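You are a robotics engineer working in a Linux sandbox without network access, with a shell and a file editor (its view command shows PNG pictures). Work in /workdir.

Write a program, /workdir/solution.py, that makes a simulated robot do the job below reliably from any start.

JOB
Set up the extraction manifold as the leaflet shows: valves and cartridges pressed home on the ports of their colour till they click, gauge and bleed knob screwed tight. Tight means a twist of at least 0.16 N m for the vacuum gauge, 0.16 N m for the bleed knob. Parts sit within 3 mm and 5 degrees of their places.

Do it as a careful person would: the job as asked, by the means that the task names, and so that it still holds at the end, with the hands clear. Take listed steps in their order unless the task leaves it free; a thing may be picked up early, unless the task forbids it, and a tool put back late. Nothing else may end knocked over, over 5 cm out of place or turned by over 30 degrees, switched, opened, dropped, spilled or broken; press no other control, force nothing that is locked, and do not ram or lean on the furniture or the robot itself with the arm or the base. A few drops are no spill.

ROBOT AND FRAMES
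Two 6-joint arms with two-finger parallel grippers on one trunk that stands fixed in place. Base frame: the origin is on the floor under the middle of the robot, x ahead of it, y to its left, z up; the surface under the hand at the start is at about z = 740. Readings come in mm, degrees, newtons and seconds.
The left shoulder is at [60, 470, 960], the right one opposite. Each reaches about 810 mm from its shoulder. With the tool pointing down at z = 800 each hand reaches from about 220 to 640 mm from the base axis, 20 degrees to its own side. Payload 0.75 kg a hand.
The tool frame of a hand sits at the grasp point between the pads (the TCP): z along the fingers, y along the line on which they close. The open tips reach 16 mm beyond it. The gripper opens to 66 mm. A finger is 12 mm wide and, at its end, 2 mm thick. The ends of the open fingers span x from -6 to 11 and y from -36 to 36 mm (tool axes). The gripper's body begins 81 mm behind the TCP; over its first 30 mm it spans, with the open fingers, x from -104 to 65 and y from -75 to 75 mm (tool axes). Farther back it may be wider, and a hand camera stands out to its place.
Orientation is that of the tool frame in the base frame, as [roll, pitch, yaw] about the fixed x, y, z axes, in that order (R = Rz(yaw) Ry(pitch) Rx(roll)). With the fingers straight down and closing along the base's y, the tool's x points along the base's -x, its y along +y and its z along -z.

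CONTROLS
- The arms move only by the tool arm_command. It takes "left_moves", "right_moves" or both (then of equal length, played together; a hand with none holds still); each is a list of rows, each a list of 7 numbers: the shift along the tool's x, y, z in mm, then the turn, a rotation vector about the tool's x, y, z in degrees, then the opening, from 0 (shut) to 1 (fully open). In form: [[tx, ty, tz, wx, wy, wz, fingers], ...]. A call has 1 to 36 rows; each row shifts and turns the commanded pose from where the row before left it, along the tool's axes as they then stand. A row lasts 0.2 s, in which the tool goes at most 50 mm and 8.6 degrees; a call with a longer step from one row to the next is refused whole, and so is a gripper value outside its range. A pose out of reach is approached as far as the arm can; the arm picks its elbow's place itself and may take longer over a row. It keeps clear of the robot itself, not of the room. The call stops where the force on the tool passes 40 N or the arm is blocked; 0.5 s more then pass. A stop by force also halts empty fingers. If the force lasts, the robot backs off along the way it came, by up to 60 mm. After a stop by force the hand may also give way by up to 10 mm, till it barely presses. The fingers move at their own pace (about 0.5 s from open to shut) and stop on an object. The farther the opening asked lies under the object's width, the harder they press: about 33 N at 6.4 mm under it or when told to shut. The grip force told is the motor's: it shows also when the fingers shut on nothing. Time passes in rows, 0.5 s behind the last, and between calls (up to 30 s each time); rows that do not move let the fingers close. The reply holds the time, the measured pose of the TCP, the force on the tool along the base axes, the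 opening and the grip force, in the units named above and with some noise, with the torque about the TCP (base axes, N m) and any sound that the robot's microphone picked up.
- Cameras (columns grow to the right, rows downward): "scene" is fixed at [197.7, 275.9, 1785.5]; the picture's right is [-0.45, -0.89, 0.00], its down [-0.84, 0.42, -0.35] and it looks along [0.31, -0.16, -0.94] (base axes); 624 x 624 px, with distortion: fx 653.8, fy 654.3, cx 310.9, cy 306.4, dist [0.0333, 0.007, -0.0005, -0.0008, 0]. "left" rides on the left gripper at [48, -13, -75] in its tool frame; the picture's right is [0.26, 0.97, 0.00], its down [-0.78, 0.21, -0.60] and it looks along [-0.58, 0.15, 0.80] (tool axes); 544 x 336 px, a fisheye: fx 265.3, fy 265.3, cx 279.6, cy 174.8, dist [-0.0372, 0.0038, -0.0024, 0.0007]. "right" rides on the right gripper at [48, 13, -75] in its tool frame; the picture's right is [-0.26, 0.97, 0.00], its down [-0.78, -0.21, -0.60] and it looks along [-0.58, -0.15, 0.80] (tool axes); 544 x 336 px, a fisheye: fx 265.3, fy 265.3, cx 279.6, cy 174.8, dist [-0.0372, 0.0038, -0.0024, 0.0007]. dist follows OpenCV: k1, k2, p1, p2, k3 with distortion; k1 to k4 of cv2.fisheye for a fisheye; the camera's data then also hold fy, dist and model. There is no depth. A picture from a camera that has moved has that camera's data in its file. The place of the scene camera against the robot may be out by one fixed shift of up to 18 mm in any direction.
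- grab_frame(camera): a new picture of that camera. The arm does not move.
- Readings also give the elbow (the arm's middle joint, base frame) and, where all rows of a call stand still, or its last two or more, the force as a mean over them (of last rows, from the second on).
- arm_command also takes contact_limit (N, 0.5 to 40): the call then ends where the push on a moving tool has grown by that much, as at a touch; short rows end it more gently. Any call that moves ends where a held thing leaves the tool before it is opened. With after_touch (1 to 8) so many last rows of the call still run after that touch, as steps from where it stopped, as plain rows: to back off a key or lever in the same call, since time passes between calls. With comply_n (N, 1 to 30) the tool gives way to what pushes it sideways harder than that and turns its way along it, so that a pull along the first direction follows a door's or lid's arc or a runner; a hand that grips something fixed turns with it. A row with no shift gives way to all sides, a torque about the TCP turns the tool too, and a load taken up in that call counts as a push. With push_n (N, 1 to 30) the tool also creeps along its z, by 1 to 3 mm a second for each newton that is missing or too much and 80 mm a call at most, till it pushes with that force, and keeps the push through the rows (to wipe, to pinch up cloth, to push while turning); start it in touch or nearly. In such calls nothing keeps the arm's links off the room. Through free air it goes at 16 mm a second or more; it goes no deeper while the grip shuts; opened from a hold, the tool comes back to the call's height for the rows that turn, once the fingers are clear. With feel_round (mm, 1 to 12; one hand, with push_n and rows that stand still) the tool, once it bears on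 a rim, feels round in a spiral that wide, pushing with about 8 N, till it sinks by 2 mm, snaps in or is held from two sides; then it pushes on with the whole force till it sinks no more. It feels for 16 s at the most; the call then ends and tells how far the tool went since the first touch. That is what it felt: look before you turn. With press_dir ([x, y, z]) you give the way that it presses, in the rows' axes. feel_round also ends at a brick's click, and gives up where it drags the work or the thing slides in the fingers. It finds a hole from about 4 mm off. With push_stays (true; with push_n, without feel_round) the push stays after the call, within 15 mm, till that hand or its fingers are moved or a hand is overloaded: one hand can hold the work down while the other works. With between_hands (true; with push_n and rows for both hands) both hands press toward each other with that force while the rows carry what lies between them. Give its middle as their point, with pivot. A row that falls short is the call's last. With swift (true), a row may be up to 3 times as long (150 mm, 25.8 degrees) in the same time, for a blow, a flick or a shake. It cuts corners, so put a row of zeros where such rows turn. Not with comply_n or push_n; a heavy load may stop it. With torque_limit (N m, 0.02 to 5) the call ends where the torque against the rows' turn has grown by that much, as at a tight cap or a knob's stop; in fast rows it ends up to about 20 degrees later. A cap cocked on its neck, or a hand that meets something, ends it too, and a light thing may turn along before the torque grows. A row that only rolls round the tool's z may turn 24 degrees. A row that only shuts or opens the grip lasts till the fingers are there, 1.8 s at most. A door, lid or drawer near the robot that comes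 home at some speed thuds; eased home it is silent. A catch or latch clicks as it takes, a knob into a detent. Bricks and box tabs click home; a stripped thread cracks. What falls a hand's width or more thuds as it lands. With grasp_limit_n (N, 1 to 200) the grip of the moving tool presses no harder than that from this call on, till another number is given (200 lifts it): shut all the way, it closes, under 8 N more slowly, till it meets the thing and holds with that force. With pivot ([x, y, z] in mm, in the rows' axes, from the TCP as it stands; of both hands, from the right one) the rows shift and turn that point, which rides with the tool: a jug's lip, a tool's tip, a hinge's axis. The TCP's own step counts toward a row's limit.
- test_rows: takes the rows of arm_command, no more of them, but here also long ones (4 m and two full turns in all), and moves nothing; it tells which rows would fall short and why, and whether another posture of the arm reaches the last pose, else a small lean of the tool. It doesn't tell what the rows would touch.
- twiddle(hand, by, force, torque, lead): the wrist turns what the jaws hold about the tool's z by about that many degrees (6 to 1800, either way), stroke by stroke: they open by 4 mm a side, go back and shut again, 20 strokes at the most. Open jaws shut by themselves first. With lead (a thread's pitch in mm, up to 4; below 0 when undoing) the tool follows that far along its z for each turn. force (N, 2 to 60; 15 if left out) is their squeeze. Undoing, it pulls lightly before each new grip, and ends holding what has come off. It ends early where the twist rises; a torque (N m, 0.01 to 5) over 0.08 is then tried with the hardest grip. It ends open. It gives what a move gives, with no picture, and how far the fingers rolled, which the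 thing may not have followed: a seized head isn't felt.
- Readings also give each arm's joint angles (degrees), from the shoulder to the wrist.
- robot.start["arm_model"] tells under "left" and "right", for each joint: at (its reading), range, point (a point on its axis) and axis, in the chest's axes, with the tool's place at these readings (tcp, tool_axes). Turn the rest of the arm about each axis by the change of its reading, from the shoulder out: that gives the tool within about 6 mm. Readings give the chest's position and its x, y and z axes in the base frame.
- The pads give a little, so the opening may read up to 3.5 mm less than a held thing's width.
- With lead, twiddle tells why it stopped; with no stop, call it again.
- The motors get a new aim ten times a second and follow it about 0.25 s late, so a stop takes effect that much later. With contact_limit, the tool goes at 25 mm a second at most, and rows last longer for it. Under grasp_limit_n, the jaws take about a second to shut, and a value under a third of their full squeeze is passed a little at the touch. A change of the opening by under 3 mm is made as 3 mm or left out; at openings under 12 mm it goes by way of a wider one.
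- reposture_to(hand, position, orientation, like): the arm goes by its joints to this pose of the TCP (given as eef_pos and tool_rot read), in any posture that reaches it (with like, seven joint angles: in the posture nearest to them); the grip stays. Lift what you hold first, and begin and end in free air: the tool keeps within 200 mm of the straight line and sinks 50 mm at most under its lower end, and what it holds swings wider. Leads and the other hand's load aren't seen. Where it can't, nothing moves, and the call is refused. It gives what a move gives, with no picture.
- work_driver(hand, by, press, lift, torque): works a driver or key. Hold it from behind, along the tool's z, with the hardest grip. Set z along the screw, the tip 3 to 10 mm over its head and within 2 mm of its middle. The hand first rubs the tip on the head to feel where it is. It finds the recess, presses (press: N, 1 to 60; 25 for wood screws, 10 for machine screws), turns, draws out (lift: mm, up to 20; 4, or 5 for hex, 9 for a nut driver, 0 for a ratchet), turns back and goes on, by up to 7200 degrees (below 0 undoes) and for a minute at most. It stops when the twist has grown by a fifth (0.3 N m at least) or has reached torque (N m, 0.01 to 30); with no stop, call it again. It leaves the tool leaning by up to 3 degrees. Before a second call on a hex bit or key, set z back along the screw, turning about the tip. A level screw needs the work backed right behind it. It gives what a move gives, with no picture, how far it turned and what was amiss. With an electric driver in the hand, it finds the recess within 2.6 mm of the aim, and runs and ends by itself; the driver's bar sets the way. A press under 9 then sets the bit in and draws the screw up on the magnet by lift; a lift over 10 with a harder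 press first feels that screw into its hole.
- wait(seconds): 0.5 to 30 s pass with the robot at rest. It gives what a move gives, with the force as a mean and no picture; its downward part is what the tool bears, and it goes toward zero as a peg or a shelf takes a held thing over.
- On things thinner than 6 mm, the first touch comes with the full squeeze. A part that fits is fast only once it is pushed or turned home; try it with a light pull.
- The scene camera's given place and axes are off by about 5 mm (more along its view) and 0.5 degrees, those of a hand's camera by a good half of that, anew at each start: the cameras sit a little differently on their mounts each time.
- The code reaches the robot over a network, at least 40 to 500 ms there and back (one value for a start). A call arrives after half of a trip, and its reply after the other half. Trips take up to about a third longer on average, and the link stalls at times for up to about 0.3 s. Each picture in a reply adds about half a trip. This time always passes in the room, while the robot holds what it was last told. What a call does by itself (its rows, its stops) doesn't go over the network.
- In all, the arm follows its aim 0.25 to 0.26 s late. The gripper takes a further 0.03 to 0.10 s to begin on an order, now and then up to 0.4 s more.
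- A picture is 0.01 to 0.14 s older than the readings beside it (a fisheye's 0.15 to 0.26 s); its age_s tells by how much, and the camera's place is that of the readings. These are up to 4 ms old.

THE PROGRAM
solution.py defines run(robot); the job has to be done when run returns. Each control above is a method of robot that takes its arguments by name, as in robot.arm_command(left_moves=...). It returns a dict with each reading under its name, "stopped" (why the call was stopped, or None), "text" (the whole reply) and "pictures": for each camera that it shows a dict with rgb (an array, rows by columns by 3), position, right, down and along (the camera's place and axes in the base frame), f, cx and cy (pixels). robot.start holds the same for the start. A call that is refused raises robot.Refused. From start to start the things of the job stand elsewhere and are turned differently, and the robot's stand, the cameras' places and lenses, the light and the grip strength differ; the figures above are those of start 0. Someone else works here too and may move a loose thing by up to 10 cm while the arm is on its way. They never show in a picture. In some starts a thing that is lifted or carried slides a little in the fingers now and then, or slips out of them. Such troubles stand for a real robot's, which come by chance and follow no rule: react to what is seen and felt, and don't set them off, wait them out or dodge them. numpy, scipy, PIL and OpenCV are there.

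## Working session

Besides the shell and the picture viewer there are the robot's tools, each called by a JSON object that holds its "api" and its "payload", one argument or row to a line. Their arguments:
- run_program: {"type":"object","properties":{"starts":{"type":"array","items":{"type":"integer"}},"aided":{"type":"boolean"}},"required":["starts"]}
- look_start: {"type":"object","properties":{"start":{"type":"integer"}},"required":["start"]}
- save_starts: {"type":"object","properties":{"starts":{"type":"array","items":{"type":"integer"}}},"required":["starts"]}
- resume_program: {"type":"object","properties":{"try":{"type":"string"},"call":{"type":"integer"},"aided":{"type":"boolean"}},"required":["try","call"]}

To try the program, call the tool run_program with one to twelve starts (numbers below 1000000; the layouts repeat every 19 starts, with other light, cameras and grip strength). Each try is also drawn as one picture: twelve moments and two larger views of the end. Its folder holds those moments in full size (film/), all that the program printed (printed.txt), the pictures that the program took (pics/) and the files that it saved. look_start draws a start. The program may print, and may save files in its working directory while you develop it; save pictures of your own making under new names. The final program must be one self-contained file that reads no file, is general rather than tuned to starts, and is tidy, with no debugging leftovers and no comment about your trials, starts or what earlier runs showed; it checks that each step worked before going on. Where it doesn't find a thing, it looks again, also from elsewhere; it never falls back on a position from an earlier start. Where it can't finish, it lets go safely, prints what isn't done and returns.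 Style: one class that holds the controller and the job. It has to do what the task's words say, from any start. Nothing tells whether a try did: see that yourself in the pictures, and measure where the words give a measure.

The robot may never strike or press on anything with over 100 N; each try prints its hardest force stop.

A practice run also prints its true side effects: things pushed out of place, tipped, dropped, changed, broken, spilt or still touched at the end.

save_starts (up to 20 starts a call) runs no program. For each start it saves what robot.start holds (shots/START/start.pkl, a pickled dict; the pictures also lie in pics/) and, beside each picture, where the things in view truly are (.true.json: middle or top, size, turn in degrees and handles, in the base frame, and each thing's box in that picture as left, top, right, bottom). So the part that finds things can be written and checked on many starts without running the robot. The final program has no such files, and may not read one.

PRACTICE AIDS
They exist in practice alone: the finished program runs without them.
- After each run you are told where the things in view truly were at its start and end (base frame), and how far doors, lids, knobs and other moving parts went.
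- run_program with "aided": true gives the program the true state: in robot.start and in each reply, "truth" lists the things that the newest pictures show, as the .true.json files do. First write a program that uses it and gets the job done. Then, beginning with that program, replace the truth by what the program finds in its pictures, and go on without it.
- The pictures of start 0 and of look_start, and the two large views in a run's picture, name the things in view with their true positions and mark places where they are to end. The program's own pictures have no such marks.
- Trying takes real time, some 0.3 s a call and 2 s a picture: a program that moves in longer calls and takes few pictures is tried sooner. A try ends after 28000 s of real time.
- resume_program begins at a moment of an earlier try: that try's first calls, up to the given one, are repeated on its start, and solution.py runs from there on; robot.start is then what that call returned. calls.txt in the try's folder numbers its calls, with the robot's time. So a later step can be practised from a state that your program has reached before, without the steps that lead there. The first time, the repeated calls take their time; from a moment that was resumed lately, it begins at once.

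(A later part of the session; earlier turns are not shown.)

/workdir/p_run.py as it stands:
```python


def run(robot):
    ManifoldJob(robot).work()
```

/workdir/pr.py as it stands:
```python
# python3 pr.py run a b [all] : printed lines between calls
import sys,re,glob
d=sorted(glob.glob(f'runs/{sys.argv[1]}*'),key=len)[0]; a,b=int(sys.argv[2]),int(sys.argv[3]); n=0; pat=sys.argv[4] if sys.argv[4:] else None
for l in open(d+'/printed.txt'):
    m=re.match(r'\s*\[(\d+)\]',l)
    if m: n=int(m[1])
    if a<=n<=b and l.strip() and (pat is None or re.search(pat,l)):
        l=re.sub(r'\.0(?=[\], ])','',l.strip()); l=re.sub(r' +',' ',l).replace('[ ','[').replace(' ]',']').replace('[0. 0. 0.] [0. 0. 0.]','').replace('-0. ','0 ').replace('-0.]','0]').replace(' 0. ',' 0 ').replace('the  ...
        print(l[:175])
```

```bash
cd /workdir && cat build.py xall.py d_dev.py sm.py && cat p_things.py
```

```text
import sys,re
parts=['p_geom','p_cam','p_fit','p_hand','p_things','p_core','p_move','p_job']
src=''.join(open(p+'.py').read() for p in parts)
open('lib.py','w').write(src)
def piece(p):
    if p=='final': return open('p_run.py').read()
    if p.endswith('.txt'): return f'\nSTATE="{open(p).read()}"\n'
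    return open(p).read()
if len(sys.argv)>1: open('solution.py','w').write(src+('' if 'final' in sys.argv else '\nSTATE=None\n'+open('d_dev.py').read())+''.join(piece(p) for p in sys.argv[1:]))
def job(j):
    if not STATE: j.survey(); j.k=0; j.mark('surveyed')
    for text,*action in j.steps()[j.k:globals().get('LAST',99)]:
        if not j.attempt(*action): print('Trouble: GAVE UP'); break
        j.k+=1; j.mark(text)
    j.leave(); print('UNSURE',j.unsure)
    j.snap('scene')
def run(robot): guarded(robot,job,STATE)

import pickle, base64, time, zlib
np.set_printoptions(precision=1,suppress=True,linewidth=200)
def overlay(view,items,scale=2):
    im=cv2.resize((255*(view['rgb']/255.)**.8).astype(np.uint8),None,fx=scale,fy=scale,interpolation=cv2.INTER_CUBIC)
    for model,pose in items:
        t,px,n=draw_outline(view,model,pose)
        if not len(t): continue
        miss,found=find_edges(view,px,n,t[:,15:],1.5)
        for p,m,f in zip(px,miss,found):
            cv2.circle(im,tuple(np.rint(((p+.5)*scale-.5)*16).astype(int)),16,(0,255,0) if f and abs(m)<1 else (255,0,255),-1,cv2.LINE_AA,4)
    return im
class Spy:
    def __init__(s,robot): s.r=robot; s.n=0; s.start=robot.start; s.Refused=robot.Refused; s.truth=robot.start.get('truth'); s.calls=[]
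    def __getattr__(s,k):
        def f(**kw):
            r=getattr(s.r,k)(**kw); s.n+=1
            if r.get('truth'): s.truth=r['truth']
            s.calls.append((s.n,k,kw,{a:b for a,b in r.items() if a!='pictures'}))
            if k!='grab_frame':
                ex=[l for l in r['text'].split('\n') if l and not l.startswith(('left_','right_','time','chest','left joints','right joints','stops so far','stopped in'))]
                if ex or r['stopped']: print(f'   [{s.n}] t={r["time"]} stopped={r["stopped"]}',ex)
            return r
        return f
TN={'vial':'amber vial','rack':'vial rack','lid':'manifold lid','valve':'flow valve','cartridge':'extraction cartridge','gauge':'vacuum gauge','knob':'bleed knob','tank':'glass vacuum tank'}
class Dev(ManifoldJob):
    def __init__(s,robot,state=None):
        robot=Spy(robot); s.shots=[]
        if state:
            s.__dict__.update(pickle.loads(zlib.decompress(base64.b64decode(state)))); s.robot=robot; robot.n=s.n0; [s.__dict__.setdefault(k,v) for k,v in dict(holds={},lost=set(),unsure=[],barred={},clicks=0).items()]; s.shapes,s.packed=kit(); s.first_scene=np.float32(getattr(s,'first_scene',0))
            for a in s.arms.values(): a.setdefault('bias',np.zeros(6)); a.setdefault('sums',0.1*np.eye(3,4)); p=a['chain']['points']; a['chain']['links']=(np.linalg.norm(p[2]-p[1]),np.linalg.norm(p[4]-p[2]))
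            if 'left_eef_pos' in robot.start: s.take_in(robot.start)
        else: ManifoldJob.__init__(s,robot)
    def state(s):
        d={k:v for k,v in s.__dict__.items() if k not in('robot','shots','shapes','packed','view','first_scene')}; d['now']={k:v for k,v in s.now.items() if k!='pictures'}; d['n0']=s.robot.n; return d
    def mark(s,tag):
        open(f'state_{s.robot.n}.txt','w').write(base64.b64encode(zlib.compress(pickle.dumps({**s.state(),'first_scene':np.float16(s.first_scene)}))).decode()); print(f'== MARK {tag} call {s.robot.n} t={s.now["time"]}')
    def snap(s,camera):
        v=ManifoldJob.snap(s,camera); s.shots.append(dict(n=s.robot.n,view={k:(cv2.imencode('.png',x)[1] if k=='rgb' else np.packbits(x) if k in('free','lens') else x) for k,x in v.items() if k!='image'},state=zlib.compress(pickle.dumps(s.state())),truth=s.robot.truth,items=[])); return v
    def true(s,name):
        k=[v for a,v in TN.items() if a in name]; T=[t for t in s.robot.truth or [] if k and t['name']==k[0]]
        if not T: return ''
        c=carry(s.pose(name),UP*height_of(s.shapes[name])/2); t=min(T,key=lambda t:np.linalg.norm(c-t['centre']))
        return f"true {t['centre']} yaw {t['yaw']} tilt {t['tilt']} z {t['foot_top_z']} est-true {c-t['centre']}"
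    def measure(s,view,name,least=0.6,model=None,leeway=None):
        global locate
        got=[]; keep=locate
        def spy(*a):
            got.append(keep(*a)); return got[-1]
        model=model or s.outline(view,name); locate=spy; cam=view['camera']; a=inverse(s.pose(cam))@s.pose(name); c0=s.pose(cam)
        ok=ManifoldJob.measure(s,view,name,least,model,leeway); locate=keep; f=got[-1]
        b=inverse(s.pose(cam))@s.pose(name); d=gap_between(c0@a,c0@b)
        print(f"  [{s.robot.n}] {cam[:5]} {name}: {'ok' if ok else 'FAIL'}",*[f and f"{f['share']:.2f}/{f['count']}/s{f['surprise']:.0f}" for f in got],d[:3],np.degrees(d[3:]), s.true(name) if name in s.shapes and (s.nodes[name]['parent'] in HANDS or not ok) else '')
        s.shots[-1]['items'].append((name,model,b if ok or not f else inverse(c0)@f['pose'],ok,view['free']))
        return ok
    def plan(s,*a):
        h=ManifoldJob.plan(s,*a); print('plan',a[1],{k:round(float(v),1) for k,v in h.items() if k in('at','to','ease','score')}); return h
    def pick(s,hand,name,hold):
        print('pick',name,hold['from'],hold['lean'],s.pose(name)[:3,2]*100); ManifoldJob.pick(s,hand,name,hold)
    def tell(s,tag,hand,goal=None):
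        p=s.pose(hand); n=s.held(hand)
        print(f"[{s.robot.n}] {tag}: t={s.now['time']} pinch",carry(p,PINCH),'miss',None if goal is None else carry(goal,PINCH)-carry(p,PINCH),'F',s.now.get(hand+'_mean force',s.now[hand+'_contact_force']),'T',s.now[hand+'_wrist_torque'],'gap',s.gap(hand),s.now[hand+'_grasp_force'])
    def done(s):
        for x in s.shots: x['items']=[(a,b,c,d,np.packbits(e)) for a,b,c,d,e in x['items']]
        pickle.dump(dict(shots=s.shots,calls=s.robot.calls),open('log.pkl','wb'))
def guarded(robot,f,state=None):
    j=Dev(robot,state)
    try: f(j)
    except Exception:
        import traceback; print(traceback.format_exc()[-900:])
    j.mark('end'); j.done(); print('\n'*3000)
# python3 sm.py 035 [starts] : summary
import sys,glob,re
for d in sorted(glob.glob(f'runs/{sys.argv[1]}_start*'),key=lambda d:int(d.split('start')[1])):
    if sys.argv[2:] and d.split('start')[1] not in sys.argv[2:]: continue
    T=open(d+'/printed.txt').read().split('\n'); out=[]; n=0; marks=[]
    for l in T:
        m=re.match(r'\s*\[(\d+)\]',l)
        if m: n=int(m[1])
        if l.startswith('== MARK'): marks.append(l.split('call ')[1].split()[0])
        if l.startswith('Trouble') or 'Error' in l or 'left the tool' in l or 'thud' in l or 'crack' in l: out.append(f'{n}:{l.strip()[:90] if not l.strip().startswith("[") else re.sub(r"^.*stopped=","",l)[:90]}')
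    out=[o for i,o in enumerate(out) if not('left the tool' in o and any('left the tool' in p for p in out[max(0,i-2):i]))][:14]
    print(d.split('/')[1],'marks',' '.join(marks)); [print('    ',o) for o in out]


# ---------------------------------------------------------------- the kit (origin in the middle of each foot, z up)

HUES = {"red": (1, -0.55, -0.45), "yellow": (0.55, 0.35, -0.9), "green": (-0.9, 0.85, 0.05), "blue": (-0.7, -0.25, 0.95)}
ON_WHITE = {"red": (-0.3, -1, -1), "yellow": (-0.1, -0.35, -1), "green": (-1, -0.5, -0.85), "blue": (-1, -0.7, -0.15)}
BRASS, AMBER = HUES["yellow"], (0.6, -0.6, -1)
PORTS = {"red": -75.0, "yellow": -35.0, "green": 35.0, "blue": 75.0}
ROW = (-69.0, -23.0, 23.0, 69.0)
FLOOR, RIM, BLOCK_TOP, THREAD_FOOT, STUD_TOP, THREAD_TOP = 11.0, 104.0, 47.3, 49.5, 58.0, 60.0
LID_TOP, LID_LIP, RACK_TOP, HOLE_FLOOR, VALVE_TOP, TIP = 19.0, 6.0, 30.0, 5.0, 31.0, 10.0
GUIDES = {"stand": 11.7, "tray": 8.6, "rack": 23.5}  # how deep their holes are
STUDS = {"knob": (143.5, -33.3, 3.55), "gauge": (143.5, 33.0, 4.4)}


def inside_out(edges):
    """The same edges with the tone on their other side."""
    return edges * np.repeat([1, 1, -1, 1, 1, 1], 3)


def underside(radius, z0, z1, tone):
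    """The ends of a drum's silhouette as they show from below."""
    edges = np.vstack([circle(0, 0, -z0, radius, tone, -1), circle(0, 0, -z1, radius, tone, 1)])
    edges[len(edges) // 2:, 12:15] = UP
    return edges * np.r_[np.tile([1, 1, -1], 5), 1, 1, 1]


def dark_slab(x0, x1, y0, y1, top):
    sides = (x0, x1, y0, y1)
    return shape([oblong(*sides, top, DARK, -1), oblong(*sides, 0, DARK, 1), oblong(*sides, top, LIGHT, 1),
                  posts(*sides, 0, top, DARK)], boxes=[(*sides, 0, top)])


def tank_shape():
    outer, inner, block = (-108, 108, -48.2, 48.2), (-100, 100, -40.2, 40.2), (108, 166.8, -49.6, 49.6)
    edges = [oblong(*outer, RIM, DARK, -1), oblong(*outer, RIM - 1.9, DARK, 1), oblong(*inner, RIM, LIGHT, 1),
             oblong(*inner, RIM - 1.9, LIGHT, -1), oblong(*block, BLOCK_TOP, DARK, -1), oblong(*block, 0, DARK, 1),
             posts(*block, 0, BLOCK_TOP, DARK)]
    for x, y, radius in STUDS.values():
        edges += [circle(x, y, STUD_TOP, radius, BRASS, -1, 14), circle(x, y, BLOCK_TOP, radius, BRASS, 1, 14)]
    studs = [(*stud, BLOCK_TOP, STUD_TOP) for stud in STUDS.values()]
    glass = [(-108, -100, -48, 48, 0, RIM), (100, 108, -48, 48, 0, RIM), (-108, 108, -48, -40, 0, RIM),
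             (-108, 108, 40, 48, 0, RIM)]
    seal = [(*wall[:4], RIM - 1.9, RIM) for wall in glass]
    return shape(edges, [(*stud, BRASS) for stud in studs], [(*block, 0, BLOCK_TOP)] + seal, studs, glass)


def rack_shape():
    edges = [oblong(-98, 98, -38, 38, RACK_TOP, LIGHT)] + [circle(x, 0, RACK_TOP - 1.5, 11.6, DARK) for x in PORTS.values()]
    return shape(edges, (), [(-98, 98, -38, 38, 0, RACK_TOP - 1.5)], [(0, 0, 5.5, RACK_TOP, 82), (0, 0, 8.5, 64, 82)])


def lid_shape():
    handle = (-6.8, 6.8, -24.5, 24.5)
    edges = [oblong(-111, 111, -51, 51, LID_TOP, LIGHT), oblong(*handle, 40.3, DARK, -1),
             oblong(*handle, LID_TOP, DARK, 1), posts(*handle, LID_TOP, 40.3, DARK)]
    for colour, x in PORTS.items():
        edges += [circle(x, 0, LID_TOP, 13.25, ON_WHITE[colour]), inside_out(circle(x, 0, LID_TOP, 4.1, ON_WHITE[colour], 0, 10))]
    return shape(edges, boxes=[(*handle, LID_TOP, 40), (-111, 111, -51, 51, 8, LID_TOP)])


def vial_shape():
    edges = [circle(0, 0, 72, 10.7, AMBER, -1, 60), circle(0, 0, 72, 9.1, DARK, 1, 60), circle(0, 0, 58.3, 10.9, DARK, 1, 60),
             circle(0, 0, 45.8, 10.9, LIGHT, 1, 60), circle(0, 0, 0, 10.7, AMBER, 1)]
    return shape(edges, [(0, 0, 10.8, 1, 45.8, AMBER)], drums=[(0, 0, 11, 0, 72)])


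def valve_shape(colour):
    hue = HUES[colour]
    edges = [circle(0, 0, 31, 8.3, hue, -1, 32), circle(0, 0, 31, 8.3, LIGHT, 1, 32), circle(0, 0, 30.3, 2.5, DARK, 0, 8),
             circle(0, 0, 10.1, 8.38, hue, 1, 32), underside(8.3, 10.1, 31, hue)]
    return shape(edges, [(0, 0, 8.38, 10.1, 31, hue)], drums=[(0, 0, 8.4, 10, 31)])


def cartridge_shape(colour):
    hue = HUES[colour]
    edges = [circle(0, 0, 75, 10.55, LIGHT), circle(0, 0, 75, 5.9, DARK, 0, 16), circle(0, 0, 33.2, 8.03, hue, 1, 32),
             inside_out(circle(0, 0, 63.9, 8.03, hue, 1, 32))]
    return shape(edges, [(0, 0, 8.03, 33.2, 63.9, hue)], drums=[(0, 0, 8.0, 10, 75), (0, 0, 10.5, 73, 75)])


def gauge_shape():
    dial = circle(0, 0, 33, 19.45, LIGHT, 0, 48)
    dial[:, 12:15] = unit(dial[:, :3] * [1, 1, 0]) + 0.3 * UP  # its far side is the gauge's silhouette, unless seen from above
    edges = [dial, circle(0, 0, 33, 19.6, EITHER, -1, 32), circle(0, 0, 33, 1.9, DARK, 0, 10), circle(0, 0, 14.45, 22, EITHER, 1, 48),
             underside(21.8, 14.45, 31.5, EITHER), underside(9.8, 0, 14, BRASS)]
    return shape(edges, [(0, 0, 22, 15, 30, EITHER), (0, 0, 9.8, 1, 14, BRASS)], drums=[(0, 0, 22, 14.5, 33)])


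def knob_shape():
    return shape([circle(0, 0, 19, 12.6, BRASS, -1, 32), circle(0, 0, 0, 12.6, BRASS, 1, 32), underside(12.6, 0, 19, BRASS)],
                 [(0, 0, 12.8, 0, 19, BRASS)], drums=[(0, 0, 13, 0, 19)])


def kit():
    """Every thing's shape, and for those packed in a holder, the holder and the place in it."""
    things = {"tank": tank_shape(), "rack": rack_shape(), "lid": lid_shape(), "gauge": gauge_shape(), "knob": knob_shape(),
              "stand": dark_slab(-95.3, 95.3, -20.8, 20.8, 17.7), "tray": dark_slab(-90, 90, -47.2, 47.2, 17.6)}
    packed = {}
    for number, (x, valve, cartridge) in enumerate(zip(ROW, ("yellow", "blue", "red", "green"), ("green", "red", "blue", "yellow"))):
        for name, model, holder, at in ((f"vial {number + 1}", vial_shape(), "stand", (x, 0, 6)),
                                        (f"{valve} valve", valve_shape(valve), "tray", (x, -25, 9)),
                                        (f"{cartridge} cartridge", cartridge_shape(cartridge), "tray", (x, 25, 9))):
            things[name], packed[name] = model, (holder, at)
    return things, packed


def topples(name, model):
    """The poses in which a round thing may lie on the table."""
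    tilts = [turn([np.radians(tilt), 0, 0]) for tilt in ((50, 90, 180) if name == "gauge" else (90,))]
    return [frame(-UP * (model["edges"][:, :3] @ axes[2]).min(), axes) for axes in tilts]


def is_toppled(pose):
    return pose[2, 2] < 0.9


SLABS = ("tank", "rack", "stand", "lid", "tray")
OWNERS = {"tank": "left", "rack": "left", "stand": "left", "lid": "left", "tray": "right", "gauge": "right", "knob": "right"}
# How each kind of thing is handled. at, width: where it is pinched. higher: how much higher that may be. lean: the
# hand's least. spare: extra opening on the way in and out. hover: where it waits over its socket's mouth.
# entry: how deep it goes to stand, under that push. stands: whether it does so on the bare table.
FIELDS = ("at", "higher", "width", "weight", "lean", "spare", "hover", "entry", "push", "stands")
KINDS = {kind: dict(zip(FIELDS, values)) for kind, values in {
    "rack": (73, 5, 16.0, 2.5, 16, 12, 13, 5.0, 3, True),
    "vial": (64, 5, 22.0, 0.2, 16, 10, 14, 4.0, 3, True),
    "knob": (12, 10, 26.0, 0.1, 16, 10, 14, 4.0, 5, True),
    "gauge": (23, 10, 44.0, 0.6, 16, 9, 14, 4.5, 5, True),
    "lid": (31, 5, 13.5, 4.3, 16, 12, 14, 4.5, 5, True),
    "valve": (24, 5, 16.8, 0.0, 20, 16, 12, 2.8, 9, False),
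    "cartridge": (30, 10, 16.0, 0.1, 20, 16, 12, 2.3, 9, False)}.items()}


def kind_of(name):
    return next(KINDS[word] for word in name.split() if word in KINDS)
```

```bash
cd /workdir && python3 build.py xall.py && python3 -c "import ast;ast.parse(open('solution.py').read())"
```

```text
(no output)
```

{"api": "run_program", "payload": {
  "starts": [17,31,40,14,16,100,101,102,103,104,105,106],
  "aided": true
}}

```text
start 17: the program ran to its end; ended at 2157 s after 886 calls; force stops 1, the hardest at 40 N; side effects: none; picture: runs/042_start17/film.png
truly, at the start (base frame, mm): vial rack middle [454.0, 356.0, 781.0], turned -113.0 degrees; amber vial middle [602.0, 379.0, 782.0], turned -97.0 degrees; amber vial middle [597.0, 333.0, 782.0], turned -97.0 degrees; amber vial middle [592.0, 288.0, 782.0], turned -97.0 degrees; amber vial middle [586.0, 242.0, 782.0], turned -97.0 degrees; manifold lid middle [743.0, 361.0, 760.0], turned -78.0 degrees; flow valve middle [370.0, -237.0, 764.0], turned -103.0 degrees; flow valve middle [391.0, -148.0, 764.0], turned -103.0 degrees; flow valve middle [360.0, -282.0, 764.0], turned -103.0 degrees; flow valve middle [380.0, -192.0, 764.0], turned -103.0 degrees; extraction cartridge middle [429.0, -204.0, 786.0], turned -103.0 degrees; extraction cartridge middle [408.0, -293.0, 786.0], turned -103.0 degrees; extraction cartridge middle [439.0, -159.0, 786.0], turned -103.0 degrees; extraction cartridge middle [419.0, -248.0, 786.0], turned -103.0 degrees; vacuum gauge middle [574.0, -220.0, 757.0], turned -67.0 degrees; bleed knob middle [719.0, -284.0, 750.0], turned -118.0 degrees
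truly, at the end (base frame, mm): vial rack middle [537.0, 70.0, 792.0], turned -90.0 degrees; manifold lid middle [537.0, 70.0, 858.0], turned -90.0 degrees; flow valve middle [537.0, 145.0, 862.0], turned -67.0 degrees; flow valve middle [537.0, 105.0, 862.0], turned -35.0 degrees; flow valve middle [537.0, 35.0, 862.0], turned -63.0 degrees; flow valve middle [537.0, -5.0, 862.0], turned -62.0 degrees; extraction cartridge middle [537.0, 145.0, 907.0], turned -62.0 degrees; extraction cartridge middle [537.0, 105.0, 907.0], turned -117.0 degrees; extraction cartridge middle [537.0, 35.0, 907.0], turned -67.0 degrees; extraction cartridge middle [536.0, -5.0, 906.0], turned -118.0 degrees; vacuum gauge middle [570.0, -73.0, 807.0], turned -103.0 degrees; bleed knob middle [504.0, -73.0, 800.0], turned -113.0 degrees

start 31: the program did not end by itself; ended at 22 s after 13 calls; force stops 0; side effects: none; picture: runs/042_start31/film.png
truly, at the start (base frame, mm): vial rack middle [391.0, 277.0, 781.0], turned -92.0 degrees; amber vial middle [502.0, 415.0, 782.0], turned -80.0 degrees; amber vial middle [510.0, 370.0, 782.0], turned -80.0 degrees; amber vial middle [518.0, 324.0, 782.0], turned -80.0 degrees; amber vial middle [527.0, 279.0, 782.0], turned -80.0 degrees; manifold lid middle [704.0, 368.0, 760.0], turned -79.0 degrees; flow valve middle [360.0, -230.0, 764.0], turned -93.0 degrees; flow valve middle [365.0, -138.0, 764.0], turned -93.0 degrees; flow valve middle [357.0, -276.0, 764.0], turned -93.0 degrees; flow valve middle [362.0, -184.0, 764.0], turned -93.0 degrees; extraction cartridge middle [412.0, -186.0, 786.0], turned -93.0 degrees; extraction cartridge middle [407.0, -278.0, 786.0], turned -93.0 degrees; extraction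 cartridge middle [415.0, -141.0, 786.0], turned -93.0 degrees; extraction cartridge middle [409.0, -232.0, 786.0], turned -93.0 degrees; vacuum gauge middle [584.0, -165.0, 757.0], turned -100.0 degrees; bleed knob middle [685.0, -216.0, 750.0], turned -121.0 degrees
truly, at the end (base frame, mm): vial rack middle [391.0, 277.0, 781.0], turned -92.0 degrees; amber vial middle [502.0, 415.0, 782.0], turned -80.0 degrees; amber vial middle [510.0, 370.0, 782.0], turned -80.0 degrees; amber vial middle [518.0, 324.0, 782.0], turned -80.0 degrees; amber vial middle [527.0, 279.0, 782.0], turned -80.0 degrees; manifold lid middle [704.0, 368.0, 760.0], turned -79.0 degrees; flow valve middle [360.0, -230.0, 764.0], turned -93.0 degrees; flow valve middle [365.0, -138.0, 764.0], turned -93.0 degrees; flow valve middle [357.0, -276.0, 764.0], turned -93.0 degrees; flow valve middle [362.0, -184.0, 764.0], turned -93.0 degrees; extraction cartridge middle [412.0, -186.0, 786.0], turned -93.0 degrees; extraction cartridge middle [407.0, -278.0, 786.0], turned -93.0 degrees; extraction cartridge middle [415.0, -141.0, 786.0], turned -93.0 degrees; extraction cartridge middle [409.0, -232.0, 786.0], turned -93.0 degrees; vacuum gauge middle [584.0, -165.0, 757.0], turned -100.0 degrees; bleed knob middle [685.0, -216.0, 750.0], turned -121.0 degrees
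  [4] left  left: ok 1.00/84/s1 [ 2.7  1.1 -0.2] [ 0.1 -0.1 -0.1] 
  [6] left  left: ok 1.00/64/s0 [ 0.  0. -0.] [ 0.  -0.1 -0. ] 
  [10] right right: ok 1.00/84/s1 [-0.7 -2.2  1.7] [-0.   0.  -0.1] 
  [12] right right: ok 1.00/60/s0 [ 0. -0.  0.] [-0. -0. -0.] 
  [13] scene tank: ok 0.98/354/s3 [-3.   2.6  8.7] [-0.5 -0.5  0. ] 
  [13] scene rack: ok 1.00/204/s0 [-0.   0.   0.2] [ 0.  0. -0.] 
  [13] scene stand: ok 0.79/560/s0 [-0.3 -0.2  0.9] [ 0.1 -0.1 -0. ] 
  [13] scene lid: ok 0.98/291/s0 [-0.5 -0.   0.9] [ 0.  -0.1 -0. ] 
  [13] scene tray: ok 0.94/798/s1 [ 0.4 -1.  -1.7] [ 0.1 -0.   0. ] 
  [13] scene gauge: ok 0.91/84/s0 [-0.  0.  0.] [-0. -0. -0.]

start 40: the simulator could not run this start; take another

start 14: the program ran to its end; ended at 2463 s after 881 calls; force stops 1, the hardest at 40 N; side effects: none; picture: runs/042_start14/film.png
truly, at the start (base frame, mm): vial rack middle [458.0, 348.0, 781.0], turned -96.0 degrees; amber vial middle [555.0, 406.0, 782.0], turned -80.0 degrees; amber vial middle [563.0, 360.0, 782.0], turned -80.0 degrees; amber vial middle [570.0, 315.0, 782.0], turned -80.0 degrees; amber vial middle [578.0, 270.0, 782.0], turned -80.0 degrees; manifold lid middle [755.0, 362.0, 760.0], turned -115.0 degrees; flow valve middle [424.0, -254.0, 764.0], turned -128.0 degrees; flow valve middle [480.0, -181.0, 764.0], turned -128.0 degrees; flow valve middle [396.0, -291.0, 764.0], turned -128.0 degrees; flow valve middle [452.0, -218.0, 764.0], turned -128.0 degrees; extraction cartridge middle [492.0, -248.0, 786.0], turned -128.0 degrees; extraction cartridge middle [436.0, -321.0, 787.0], turned -128.0 degrees; extraction cartridge middle [520.0, -212.0, 786.0], turned -128.0 degrees; extraction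 cartridge middle [464.0, -285.0, 787.0], turned -128.0 degrees; vacuum gauge middle [673.0, -213.0, 757.0], turned -101.0 degrees; bleed knob middle [677.0, -277.0, 750.0], turned -113.0 degrees
truly, at the end (base frame, mm): vial rack middle [536.0, 69.0, 792.0], turned -90.0 degrees; manifold lid middle [535.0, 70.0, 858.0], turned -90.0 degrees; flow valve middle [535.0, 145.0, 862.0], turned -61.0 degrees; flow valve middle [535.0, 105.0, 862.0], turned -35.0 degrees; flow valve middle [536.0, 35.0, 862.0], turned -137.0 degrees; flow valve middle [536.0, -5.0, 862.0], turned -85.0 degrees; extraction cartridge middle [535.0, 145.0, 907.0], turned -58.0 degrees; extraction cartridge middle [535.0, 105.0, 907.0], turned -135.0 degrees; extraction cartridge middle [536.0, 35.0, 906.0], turned -86.0 degrees; extraction cartridge middle [536.0, -5.0, 906.0], turned -80.0 degrees; vacuum gauge middle [567.0, -75.0, 807.0], turned -82.0 degrees; bleed knob middle [501.0, -75.0, 800.0], turned -89.0 degrees

start 16: the program ran to its end; ended at 2162 s after 864 calls; force stops 0; side effects: none; picture: runs/042_start16/film.png
truly, at the start (base frame, mm): vial rack middle [405.0, 221.0, 781.0], turned -105.0 degrees; amber vial middle [573.0, 462.0, 782.0], turned -98.0 degrees; amber vial middle [567.0, 416.0, 782.0], turned -98.0 degrees; amber vial middle [561.0, 371.0, 782.0], turned -98.0 degrees; amber vial middle [555.0, 325.0, 782.0], turned -98.0 degrees; manifold lid middle [724.0, 373.0, 760.0], turned -90.0 degrees; flow valve middle [384.0, -235.0, 764.0], turned -121.0 degrees; flow valve middle [430.0, -155.0, 764.0], turned -121.0 degrees; flow valve middle [360.0, -274.0, 764.0], turned -121.0 degrees; flow valve middle [407.0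, -195.0, 764.0], turned -121.0 degrees; extraction cartridge middle [450.0, -221.0, 786.0], turned -121.0 degrees; extraction cartridge middle [403.0, -300.0, 786.0], turned -121.0 degrees; extraction cartridge middle [473.0, -181.0, 786.0], turned -121.0 degrees; extraction cartridge middle [427.0, -260.0, 786.0], turned -121.0 degrees; vacuum gauge middle [592.0, -219.0, 757.0], turned -123.0 degrees; bleed knob middle [678.0, -296.0, 750.0], turned -93.0 degrees
truly, at the end (base frame, mm): vial rack middle [537.0, 68.0, 792.0], turned -90.0 degrees; manifold lid middle [535.0, 69.0, 858.0], turned -90.0 degrees; flow valve middle [535.0, 144.0, 862.0], turned -31.0 degrees; flow valve middle [535.0, 104.0, 862.0], turned -35.0 degrees; flow valve middle [535.0, 34.0, 863.0], turned -141.0 degrees; flow valve middle [535.0, -6.0, 862.0], turned -81.0 degrees; extraction cartridge middle [535.0, 144.0, 907.0], turned -58.0 degrees; extraction cartridge middle [535.0, 104.0, 907.0], turned -110.0 degrees; extraction cartridge middle [535.0, 34.0, 907.0], turned -87.0 degrees; extraction cartridge middle [535.0, -6.0, 906.0], turned -78.0 degrees; vacuum gauge middle [568.0, -74.0, 807.0], turned -118.0 degrees; bleed knob middle [502.0, -74.0, 800.0], turned -68.0 degrees

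start 100: the program ran to its end; ended at 2253 s after 896 calls; force stops 1, the hardest at 40 N; side effects: none; picture: runs/042_start100/film.png
truly, at the start (base frame, mm): vial rack middle [376.0, 242.0, 781.0], turned -112.0 degrees; amber vial middle [520.0, 405.0, 782.0], turned -58.0 degrees; amber vial middle [545.0, 366.0, 782.0], turned -58.0 degrees; amber vial middle [570.0, 327.0, 782.0], turned -58.0 degrees; amber vial middle [594.0, 288.0, 782.0], turned -58.0 degrees; manifold lid middle [756.0, 358.0, 760.0], turned -109.0 degrees; flow valve middle [393.0, -266.0, 764.0], turned -76.0 degrees; flow valve middle [370.0, -176.0, 764.0], turned -76.0 degrees; flow valve middle [404.0, -310.0, 764.0], turned -76.0 degrees; flow valve middle [381.0, -221.0, 764.0], turned -76.0 degrees; extraction cartridge middle [430.0, -209.0, 786.0], turned -76.0 degrees; extraction cartridge middle [452.0, -298.0, 786.0], turned -76.0 degrees; extraction cartridge middle [419.0, -164.0, 786.0], turned -76.0 degrees; extraction cartridge middle [441.0, -254.0, 786.0], turned -76.0 degrees; vacuum gauge middle [531.0, -184.0, 757.0], turned -109.0 degrees; bleed knob middle [583.0, -301.0, 750.0], turned -120.0 degrees
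truly, at the end (base frame, mm): vial rack middle [537.0, 68.0, 792.0], turned -90.0 degrees; manifold lid middle [536.0, 69.0, 858.0], turned -90.0 degrees; flow valve middle [536.0, 144.0, 862.0], turned -7.0 degrees; flow valve middle [536.0, 104.0, 862.0], turned -79.0 degrees; flow valve middle [536.0, 34.0, 862.0], turned -26.0 degrees; flow valve middle [536.0, -6.0, 862.0], turned -35.0 degrees; extraction cartridge middle [536.0, 144.0, 907.0], turned -5.0 degrees; extraction cartridge middle [536.0, 104.0, 907.0], turned -55.0 degrees; extraction cartridge middle [536.0, 34.0, 907.0], turned -41.0 degrees; extraction cartridge middle [536.0, -5.0, 906.0], turned -90.0 degrees; vacuum gauge middle [568.0, -74.0, 807.0], turned -130.0 degrees; bleed knob middle [502.0, -74.0, 800.0], turned -110.0 degrees

start 101: the simulator could not run this start; take another

start 102: the program ran to its end; ended at 2179 s after 884 calls; force stops 0; side effects: none; picture: runs/042_start102/film.png
truly, at the start (base frame, mm): vial rack middle [470.0, 310.0, 781.0], turned -63.0 degrees; amber vial middle [596.0, 415.0, 782.0], turned -91.0 degrees; amber vial middle [594.0, 369.0, 782.0], turned -91.0 degrees; amber vial middle [593.0, 323.0, 782.0], turned -91.0 degrees; amber vial middle [592.0, 277.0, 782.0], turned -91.0 degrees; manifold lid middle [706.0, 376.0, 760.0], turned -79.0 degrees; flow valve middle [389.0, -248.0, 764.0], turned -113.0 degrees; flow valve middle [425.0, -163.0, 764.0], turned -113.0 degrees; flow valve middle [372.0, -291.0, 764.0], turned -113.0 degrees; flow valve middle [407.0, -206.0, 764.0], turned -113.0 degrees; extraction cartridge middle [453.0, -225.0, 786.0], turned -113.0 degrees; extraction cartridge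 middle [418.0, -310.0, 786.0], turned -113.0 degrees; extraction cartridge middle [471.0, -183.0, 786.0], turned -113.0 degrees; extraction cartridge middle [435.0, -268.0, 786.0], turned -113.0 degrees; vacuum gauge middle [546.0, -196.0, 757.0], turned -120.0 degrees; bleed knob middle [619.0, -340.0, 750.0], turned -119.0 degrees
truly, at the end (base frame, mm): vial rack middle [536.0, 71.0, 792.0], turned -90.0 degrees; manifold lid middle [534.0, 69.0, 858.0], turned -90.0 degrees; flow valve middle [534.0, 144.0, 863.0], turned -31.0 degrees; flow valve middle [534.0, 104.0, 862.0], turned -35.0 degrees; flow valve middle [534.0, 34.0, 862.0], turned -50.0 degrees; flow valve middle [534.0, -6.0, 862.0], turned -74.0 degrees; extraction cartridge middle [534.0, 144.0, 907.0], turned -58.0 degrees; extraction cartridge middle [534.0, 104.0, 907.0], turned -36.0 degrees; extraction cartridge middle [534.0, 34.0, 906.0], turned -78.0 degrees; extraction cartridge middle [534.0, -6.0, 907.0], turned -56.0 degrees; vacuum gauge middle [567.0, -74.0, 807.0], turned -159.0 degrees; bleed knob middle [501.0, -74.0, 800.0], turned -89.0 degrees

start 103: the program ran to its end; ended at 2093 s after 873 calls; force stops 0; side effects: none; picture: runs/042_start103/film.png
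truly, at the start (base frame, mm): vial rack middle [491.0, 376.0, 781.0], turned -76.0 degrees; amber vial middle [605.0, 410.0, 782.0], turned -94.0 degrees; amber vial middle [602.0, 365.0, 782.0], turned -94.0 degrees; amber vial middle [599.0, 319.0, 782.0], turned -94.0 degrees; amber vial middle [597.0, 273.0, 782.0], turned -94.0 degrees; manifold lid middle [755.0, 334.0, 760.0], turned -94.0 degrees; flow valve middle [441.0, -301.0, 765.0], turned -66.0 degrees; flow valve middle [403.0, -217.0, 764.0], turned -66.0 degrees; flow valve middle [460.0, -342.0, 765.0], turned -66.0 degrees; flow valve middle [422.0, -259.0, 764.0], turned -66.0 degrees; extraction cartridge middle [467.0, -238.0, 786.0], turned -66.0 degrees; extraction cartridge middle [505.0, -322.0, 787.0], turned -66.0 degrees; extraction cartridge middle [448.0, -196.0, 786.0], turned -66.0 degrees; extraction cartridge middle [486.0, -280.0, 786.0], turned -66.0 degrees; vacuum gauge middle [598.0, -237.0, 757.0], turned -98.0 degrees; bleed knob middle [582.0, -331.0, 750.0], turned -69.0 degrees
truly, at the end (base frame, mm): vial rack middle [537.0, 68.0, 792.0], turned -90.0 degrees; manifold lid middle [536.0, 70.0, 858.0], turned -90.0 degrees; flow valve middle [536.0, 145.0, 862.0], turned 35.0 degrees; flow valve middle [536.0, 105.0, 862.0], turned 0.0 degrees; flow valve middle [536.0, 35.0, 862.0], turned -65.0 degrees; flow valve middle [536.0, -5.0, 862.0], turned -19.0 degrees; extraction cartridge middle [536.0, 145.0, 907.0], turned -26.0 degrees; extraction cartridge middle [536.0, 105.0, 907.0], turned -52.0 degrees; extraction cartridge middle [536.0, 35.0, 906.0], turned -32.0 degrees; extraction cartridge middle [535.0, -7.0, 907.0], turned -14.0 degrees; vacuum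 gauge middle [567.0, -75.0, 807.0], turned -99.0 degrees; bleed knob middle [501.0, -75.0, 800.0], turned -54.0 degrees

start 104: the program ran to its end; ended at 2463 s after 878 calls; force stops 1, the hardest at 40 N; side effects: none; picture: runs/042_start104/film.png
truly, at the start (base frame, mm): vial rack middle [459.0, 331.0, 781.0], turned -81.0 degrees; amber vial middle [622.0, 314.0, 782.0], turned -89.0 degrees; amber vial middle [622.0, 268.0, 782.0], turned -89.0 degrees; amber vial middle [623.0, 222.0, 782.0], turned -89.0 degrees; amber vial middle [624.0, 176.0, 782.0], turned -89.0 degrees; manifold lid middle [738.0, 356.0, 760.0], turned -81.0 degrees; flow valve middle [391.0, -257.0, 764.0], turned -76.0 degrees; flow valve middle [368.0, -168.0, 764.0], turned -76.0 degrees; flow valve middle [402.0, -302.0, 764.0], turned -76.0 degrees; flow valve middle [379.0, -213.0, 764.0], turned -76.0 degrees; extraction cartridge middle [428.0, -200.0, 786.0], turned -76.0 degrees; extraction cartridge middle [451.0, -290.0, 786.0], turned -76.0 degrees; extraction cartridge middle [417.0, -156.0, 786.0], turned -76.0 degrees; extraction cartridge middle [439.0, -245.0, 786.0], turned -76.0 degrees; vacuum gauge middle [645.0, -214.0, 757.0], turned -123.0 degrees; bleed knob middle [542.0, -252.0, 750.0], turned -110.0 degrees
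truly, at the end (base frame, mm): vial rack middle [535.0, 69.0, 792.0], turned -90.0 degrees; manifold lid middle [536.0, 70.0, 858.0], turned -90.0 degrees; flow valve middle [536.0, 145.0, 862.0], turned -71.0 degrees; flow valve middle [536.0, 105.0, 862.0], turned -22.0 degrees; flow valve middle [536.0, 35.0, 862.0], turned -85.0 degrees; flow valve middle [535.0, -5.0, 863.0], turned -104.0 degrees; extraction cartridge middle [536.0, 145.0, 907.0], turned -41.0 degrees; extraction cartridge middle [536.0, 105.0, 907.0], turned -94.0 degrees; extraction cartridge middle [536.0, 35.0, 906.0], turned -46.0 degrees; extraction cartridge middle [533.0, -7.0, 907.0], turned -90.0 degrees; vacuum gauge middle [566.0, -74.0, 807.0], turned -103.0 degrees; bleed knob middle [500.0, -74.0, 800.0], turned -117.0 degrees

start 105: the program ran to its end; ended at 1073 s after 374 calls; force stops 0; side effects: none; picture: runs/042_start105/film.png
truly, at the start (base frame, mm): vial rack middle [414.0, 263.0, 781.0], turned -89.0 degrees; amber vial middle [578.0, 453.0, 782.0], turned -77.0 degrees; amber vial middle [588.0, 409.0, 782.0], turned -77.0 degrees; amber vial middle [599.0, 364.0, 782.0], turned -77.0 degrees; amber vial middle [609.0, 319.0, 782.0], turned -77.0 degrees; manifold lid middle [721.0, 366.0, 760.0], turned -96.0 degrees; flow valve middle [408.0, -257.0, 764.0], turned -122.0 degrees; flow valve middle [457.0, -180.0, 764.0], turned -122.0 degrees; flow valve middle [383.0, -296.0, 764.0], turned -122.0 degrees; flow valve middle [432.0, -218.0, 764.0], turned -122.0 degrees; extraction cartridge middle [475.0, -245.0, 786.0], turned -122.0 degrees; extraction cartridge middle [425.0, -323.0, 787.0], turned -122.0 degrees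; extraction cartridge middle [499.0, -206.0, 786.0], turned -122.0 degrees; extraction cartridge middle [450.0, -284.0, 787.0], turned -122.0 degrees; vacuum gauge middle [592.0, -191.0, 757.0], turned -115.0 degrees; bleed knob middle [729.0, -299.0, 750.0], turned -113.0 degrees
truly, at the end (base frame, mm): vial rack middle [537.0, 68.0, 792.0], turned -90.0 degrees; amber vial middle [538.0, -8.0, 792.0], turned 174.0 degrees; amber vial middle [538.0, 33.0, 792.0], turned -136.0 degrees; amber vial middle [537.0, 103.0, 792.0], turned -101.0 degrees; amber vial middle [537.0, 142.0, 792.0], turned -143.0 degrees; manifold lid middle [721.0, 366.0, 760.0], turned -96.0 degrees; flow valve middle [408.0, -257.0, 764.0], turned -122.0 degrees; flow valve middle [457.0, -180.0, 764.0], turned -122.0 degrees; flow valve middle [383.0, -296.0, 764.0], turned -122.0 degrees; flow valve middle [432.0, -218.0, 764.0], turned -122.0 degrees; extraction cartridge middle [475.0, -245.0, 786.0], turned -122.0 degrees; extraction cartridge middle [425.0, -323.0, 787.0], turned -122.0 degrees; extraction cartridge middle [499.0, -206.0, 786.0], turned -122.0 degrees; extraction cartridge middle [450.0, -284.0, 787.0], turned -122.0 degrees; vacuum gauge middle [693.0, -280.0, 756.0], turned -157.0 degrees; bleed knob middle [502.0, -74.0, 800.0], turned -115.0 degrees

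start 106: the program ran to its end; ended at 2216 s after 872 calls; force stops 3, the hardest at 40 N; side effects: none; picture: runs/042_start106/film.png
truly, at the start (base frame, mm): vial rack middle [367.0, 318.0, 781.0], turned -61.0 degrees; amber vial middle [599.0, 404.0, 782.0], turned -125.0 degrees; amber vial middle [573.0, 367.0, 782.0], turned -125.0 degrees; amber vial middle [546.0, 329.0, 782.0], turned -125.0 degrees; amber vial middle [520.0, 291.0, 782.0], turned -125.0 degrees; manifold lid middle [765.0, 328.0, 760.0], turned -91.0 degrees; flow valve middle [476.0, -311.0, 765.0], turned -87.0 degrees; flow valve middle [471.0, -219.0, 764.0], turned -87.0 degrees; flow valve middle [478.0, -357.0, 765.0], turned -87.0 degrees; flow valve middle [473.0, -265.0, 764.0], turned -87.0 degrees; extraction cartridge middle [523.0, -262.0, 786.0], turned -87.0 degrees; extraction cartridge middle [528.0, -354.0, 787.0], turned -87.0 degrees; extraction cartridge middle [521.0, -216.0, 786.0], turned -87.0 degrees; extraction cartridge middle [526.0, -308.0, 787.0], turned -87.0 degrees; vacuum gauge middle [631.0, -67.0, 757.0], turned -84.0 degrees; bleed knob middle [676.0, -256.0, 750.0], turned -124.0 degrees
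truly, at the end (base frame, mm): vial rack middle [535.0, 70.0, 792.0], turned -90.0 degrees; manifold lid middle [536.0, 69.0, 858.0], turned -90.0 degrees; flow valve middle [536.0, 144.0, 862.0], turned -7.0 degrees; flow valve middle [536.0, 104.0, 862.0], turned -14.0 degrees; flow valve middle [536.0, 34.0, 862.0], turned -91.0 degrees; flow valve middle [535.0, -6.0, 863.0], turned -36.0 degrees; extraction cartridge middle [536.0, 144.0, 907.0], turned -52.0 degrees; extraction cartridge middle [536.0, 104.0, 907.0], turned -91.0 degrees; extraction cartridge middle [536.0, 34.0, 907.0], turned -40.0 degrees; extraction cartridge middle [535.0, -7.0, 907.0], turned -32.0 degrees; vacuum gauge middle [566.0, -74.0, 807.0], turned -87.0 degrees; bleed knob middle [500.0, -74.0, 800.0], turned -139.0 degrees
```

```bash
cd /workdir; python3 sm.py 042; ls runs/042_start31; tail -c 1500 runs/042_start31/printed.txt; cat runs/042_start31/calls.txt | tail -5
```

```text
042_start14 marks 13 57 90 129 159 193 271 341 387 468 551 592 629 714 795 838 878 881
042_start16 marks 13 56 88 124 158 191 269 345 385 461 538 576 614 691 778 817 861 864
042_start17 marks 13 54 97 134 171 206 294 370 412 488 564 595 633 720 797 840 883 886
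042_start31 marks 
042_start40 marks 
042_start100 marks 13 54 91 132 171 207 293 357 401 483 568 606 650 732 807 851 893 896
042_start101 marks 
042_start102 marks 13 57 94 129 166 201 278 346 391 477 554 592 632 717 797 841 881 884
042_start103 marks 13 55 88 125 162 199 274 339 381 466 548 588 624 701 783 827 870 873
042_start104 marks 13 51 89 129 167 206 284 354 397 476 550 591 623 701 788 831 875 878
042_start105 marks 13 58 93 134 174 207 287 374
     297:Trouble: the gauge is not where it was.
     351:stopped in row 7 (right hand): the held thing left the tool; the commanded pose is now the
     351:Trouble: the gauge slipped out of the fingers.
     363:Trouble: the gauge is not where it was.
     371:Trouble: the gauge lies out of reach.
     371:Trouble: the gauge lies out of reach.
     371:Trouble: GAVE UP
042_start106 marks 13 54 90 124 161 197 275 345 396 476 552 585 617 698 780 827 869 872
calls.txt
film
film.png
pics
printed.txt
solution.py
  [4] left  left: ok 1.00/84/s1 [ 2.7  1.1 -0.2] [ 0.1 -0.1 -0.1] 
  [6] left  left: ok 1.00/64/s0 [ 0.  0. -0.] [ 0.  -0.1 -0. ] 
  [10] right right: ok 1.00/84/s1 [-0.7 -2.2  1.7] [-0.   0.  -0.1] 
  [12] right right: ok 1.00/60/s0 [ 0. -0.  0.] [-0. -0. -0.] 
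  [13] scene tank: ok 0.98/354/s3 [-3.   2.6  8.7] [-0.5 -0.5  0. ] 
  [13] scene rack: ok 1.00/204/s0 [-0.   0.   0.2] [ 0.  0. -0.] 
  [13] scene stand: ok 0.79/560/s0 [-0.3 -0.2  0.9] [ 0.1 -0.1 -0. ] 
  [13] scene lid: ok 0.98/291/s0 [-0.5 -0.   0.9] [ 0.  -0.1 -0. ] 
  [13] scene tray: ok 0.94/798/s1 [ 0.4 -1.  -1.7] [ 0.1 -0.   0. ] 
  [13] scene gauge: ok 0.91/84/s0 [-0.  0.  0.] [-0. -0. -0.] 
9 20.2 s arm_command
10 20.3 s grab_frame
11 21.4 s arm_command
12 21.4 s grab_frame
13 21.6 s grab_frame
```

```bash
cd /workdir && cat /sys/fs/cgroup/memory.events 2>/dev/null; cat /sys/fs/cgroup/memory.max /sys/fs/cgroup/memory.peak 2>/dev/null; dmesg 2>/dev/null | tail -5; free -m; ls runs/042_start40 runs/042_start101; cat runs/042_start40/printed.txt | tail -5; cat runs/042_start101/printed.txt | tail -5; wc -l runs/042_start40/calls.txt runs/042_start101/calls.txt; ps aux | head -20
```

```text
               total        used        free      shared  buff/cache   available
Mem:            3984         362        3108          13         757        3622
Swap:              0           0           0
runs/042_start101:
pics
printed.txt
solution.py

runs/042_start40:
pics
printed.txt
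solution.py
  [13] scene tank: ok 0.99/355/s2 [-2.9  0.6 13.4] [-0.3 -0.1  0. ] 
  [13] scene rack: ok 1.00/203/s0 [ 0.   0.  -0.1] [ 0.   0.1 -0. ] 
  [13] scene stand: ok 0.79/566/s0 [-0.  -0.2  0.4] [ 0.1 -0.1 -0. ] 
  [13] scene lid: ok 0.99/294/s0 [ 0.1  0.  -0.2] [-0.  0. -0.] 
  [13] scene tray: ok 0.95/693/s0 [ 0.1 -0.3 -0.8] [ 0.1 -0.   0. ] 
  [12] right right: ok 1.00/60/s0 [0. 0. 0.] [-0. -0.  0.] 
  [13] scene tank: ok 0.99/352/s0 [-0.8 -0.1  3.1] [-0.   0.1 -0. ] 
  [13] scene rack: ok 1.00/204/s0 [ 0.1  0.1 -0.3] [-0.   0.1 -0. ] 
  [13] scene stand: ok 0.84/603/s0 [ 0.  -0.1 -0. ] [ 0.   0.1 -0. ] 
  [13] scene lid: ok 1.00/298/s0 [-0.2 -0.1  0.4] [ 0.1 -0.  -0. ] 
0 total
USER       PID %CPU %MEM    VSZ   RSS TTY      STAT START   TIME COMMAND
root         1  0.6  0.3  67500 14684 ?        S<Ll 03:01   3:52 /process_api --firecracker-init --addr 0.0.0.0:2024 --max-ws-buffer-size 32768 --block-local-connections --log-vsock-port 5002 --control-vsock-port 5001 --listen-vsock-port 2024 --tcp-readiness-only --auth-required
root         2  0.0  0.0      0     0 ?        S    03:01   0:00 [kthreadd]
root         3  0.0  0.0      0     0 ?        S    03:01   0:00 [pool_workqueue_release]
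root         4  0.0  0.0      0     0 ?        I<   03:01   0:00 [kworker/R-rcu_gp]
root         5  0.0  0.0      0     0 ?        I<   03:01   0:00 [kworker/R-sync_wq]
root         6  0.0  0.0      0     0 ?        I<   03:01   0:00 [kworker/R-kvfree_rcu_reclaim]
root         7  0.0  0.0      0     0 ?        I<   03:01   0:00 [kworker/R-slub_flushwq]
root         8  0.0  0.0      0     0 ?        I<   03:01   0:00 [kworker/R-netns]
root        10  0.0  0.0      0     0 ?        I<   03:01   0:00 [kworker/0:0H-kblockd]
root        13  0.0  0.0      0     0 ?        I<   03:01   0:00 [kworker/R-mm_percpu_wq]
root        14  0.0  0.0      0     0 ?        S    03:01   0:01 [ksoftirqd/0]
root        15  0.0  0.0      0     0 ?        I    03:01   0:06 [rcu_preempt]
root        16  0.0  0.0      0     0 ?        S    03:01   0:00 [rcu_exp_par_gp_kthread_worker/0]
root        17  0.0  0.0      0     0 ?        S    03:01   0:00 [rcu_exp_gp_kthread_worker]
root        18  0.0  0.0      0     0 ?        S    03:01   0:00 [migration/0]
root        19  0.0  0.0      0     0 ?        I<   03:01   0:00 [kworker/R-vmap_drain]
root        20  0.0  0.0      0     0 ?        I<   03:01   0:00 [kworker/R-vmap_drain_helpers]
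root        21  0.0  0.0      0     0 ?        S    03:01   0:00 [cpuhp/0]
root        22  0.0  0.0      0     0 ?        S    03:01   0:00 [cpuhp/1]wc: runs/042_start40/calls.txt: No such file or directory
wc: runs/042_start101/calls.txt: No such file or directory
```

```bash
cd /workdir && python3 pr.py 042_start105 287 374 | cut -c1-230
```

```text
[287] right tank: ok 0.82/188/s1 0.83/189/s1 [-1. 0.1 0] [0 0 -0.2]
== MARK knob screwed tight call 287 t=809.5
plan gauge {'at': 23, 'to': 45, 'ease': 6.8, 'score': 11.4}
[289] right tank: ok 0.95/139/s1 0.95/138/s1 [0.9 0.2 -0.9] [-0.1 -0.1 0.]
[291] right tank: ok 0.93/115/s0 0.93/115/s0 [0. -0.1 0] [0 0 -0.1]
[293] right tank: ok 0.87/108/s1 0.85/105/s0 [-0.2 -0.6 -0.4] [-0.1 0 -0.1]
pick gauge 40.00052806075168 28 [0 0 100.]
[295] right gauge: ok 0.88/79/s0 0.88/79/s0 [-0.4 -0.3 0.1] [0 0 0]
[297] right gauge: FAIL 0.09/8/s0 0.13/11/s0  true [668, -147, 758] yaw -102 tilt 50 z [724, 792] e-t [-81.1 -46.7 -1.5]
Trouble: the gauge is not where it was.
[302] scene gauge: ok 0.84/76/s0 [-0.9 2.4 0] [0.1 -0.1 7.]
[304] right gauge: ok 0.84/80/s0 [0.1 -1.1 0.2] [-0.1 0.3 -2.4]
pick gauge 90 -12 [-67.9 -34.7 64.7]
[306] right gauge: ok 0.96/81/s1 0.96/81/s1 [-0.4 -1.3 0.5] [-0.2 0.4 -0.2]
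[308] right gauge: ok 0.96/86/s0 0.96/86/s0 [-0.5 -0.1 0.3] [-0.1 0.1 -0.2]
[310] right gauge: ok 0.97/78/s0 [0 0.1 -0.1] [-0.1 0.1 -0.1]
[312] right gauge: ok 0.83/69/s1 0.72/60/s3 [0.2 0.6 0] [0.2 -0.3 1.1]
[316] right gauge: ok 0.73/51/s1 0.70/47/s3 [0.2 0.6 0.1] [0 0 -0.1] true [669, -147, 759] yaw -102 tilt 51 z [724, 793] e-t [-5.9 -5. -0.4]
[318] right gauge: ok 0.78/57/s0 0.74/49/s1 [0.1 0.3 0] [0.1 -0.1 0.3] true [668, -147, 773] yaw -102 tilt 50 z [739, 808] e-t [-5.6 -5.4 0.3]
[326] right gauge: ok 0.95/79/s1 0.96/80/s2 [-0.4 0 1.5] [0.4 -0.2 0]
plan gauge {'at': 23, 'to': 45, 'ease': 7, 'score': 11.6}
[328] right tank: ok 0.94/140/s1 0.95/141/s1 [0.9 -0.1 -1.] [-0.1 -0.1 -0.1]
[330] right tank: ok 0.94/116/s0 0.94/116/s0 [0.1 -0.1 0.1] [0 0 0]
[332] right tank: ok 0.84/103/s1 0.84/103/s0 [-0.3 -0.6 -0.2] [-0.1 0 0.]
pick gauge -44.95393236038019 28 [-1.1 -1. 100.]
[334] right gauge: ok 0.91/79/s1 0.91/79/s1 [-0.7 -0.2 -0.7] [-0.6 0 0.1]
[336] right gauge: ok 0.95/83/s1 0.94/82/s1 [0.1 -0.3 -0.6] [-0.4 0.1 0.]
[338] right gauge: ok 0.86/74/s0 0.85/73/s0 [-0.1 -0.2 -0.2] [-0.2 0.2 0.]
[340] right gauge: ok 0.77/64/s0 0.78/64/s0 [-0.1 0 -0.1] [0 0.1 0.]
[348] right gauge: ok 0.69/45/s1 0.82/53/s2 [0.8 -1.2 0.3] [-1.3 -1.5 0.2] true [627, -296, 757] yaw 6 tilt 0 z [740, 773] e-t [-6. -4. 0.9]
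[350] right gauge: ok 0.78/51/s0 0.82/53/s0 [0.1 0 0.] [-0.1 -0.1 0.] true [627, -297, 772] yaw 6 tilt 1 z [756, 789] e-t [-6.6 -3.5 1.8]
[351] t=976.3 stopped=stopped in row 7 (right hand): the held thing left the tool;  []
Trouble: the gauge slipped out of the fingers.
[356] scene gauge: ok 0.90/87/s0 [-0.2 -0.1 0] [0.2 0 0.3]
[358] right gauge: ok 0.67/62/s0 [0.7 0.1 -0.1] [0.1 0.2 0]
pick gauge 300 140 [-0.3 0.2 -100.]
[361] right gauge: ok 0.63/57/s2 0.62/55/s2 [-1.5 1.2 -0.7] [-0.8 0.6 -2.1]
[363] right gauge: FAIL 0.58/50/s1 0.56/47/s1  true [693, -280, 756] yaw -157 tilt 180 z [740, 773] e-t [-5.1 -5.2 0.5]
Trouble: the gauge is not where it was.
[369] scene gauge: ok 0.89/86/s0 [-0.2 -0.1 0.] [0.2 0 0.2]
[371] right gauge: ok 0.63/59/s0 [-0.2 0 0.] [-0.2 0 0]
Trouble: the gauge lies out of reach.
Trouble: the gauge lies out of reach.
Trouble: GAVE UP
UNSURE []
== MARK end call 374 t=1072.2
```

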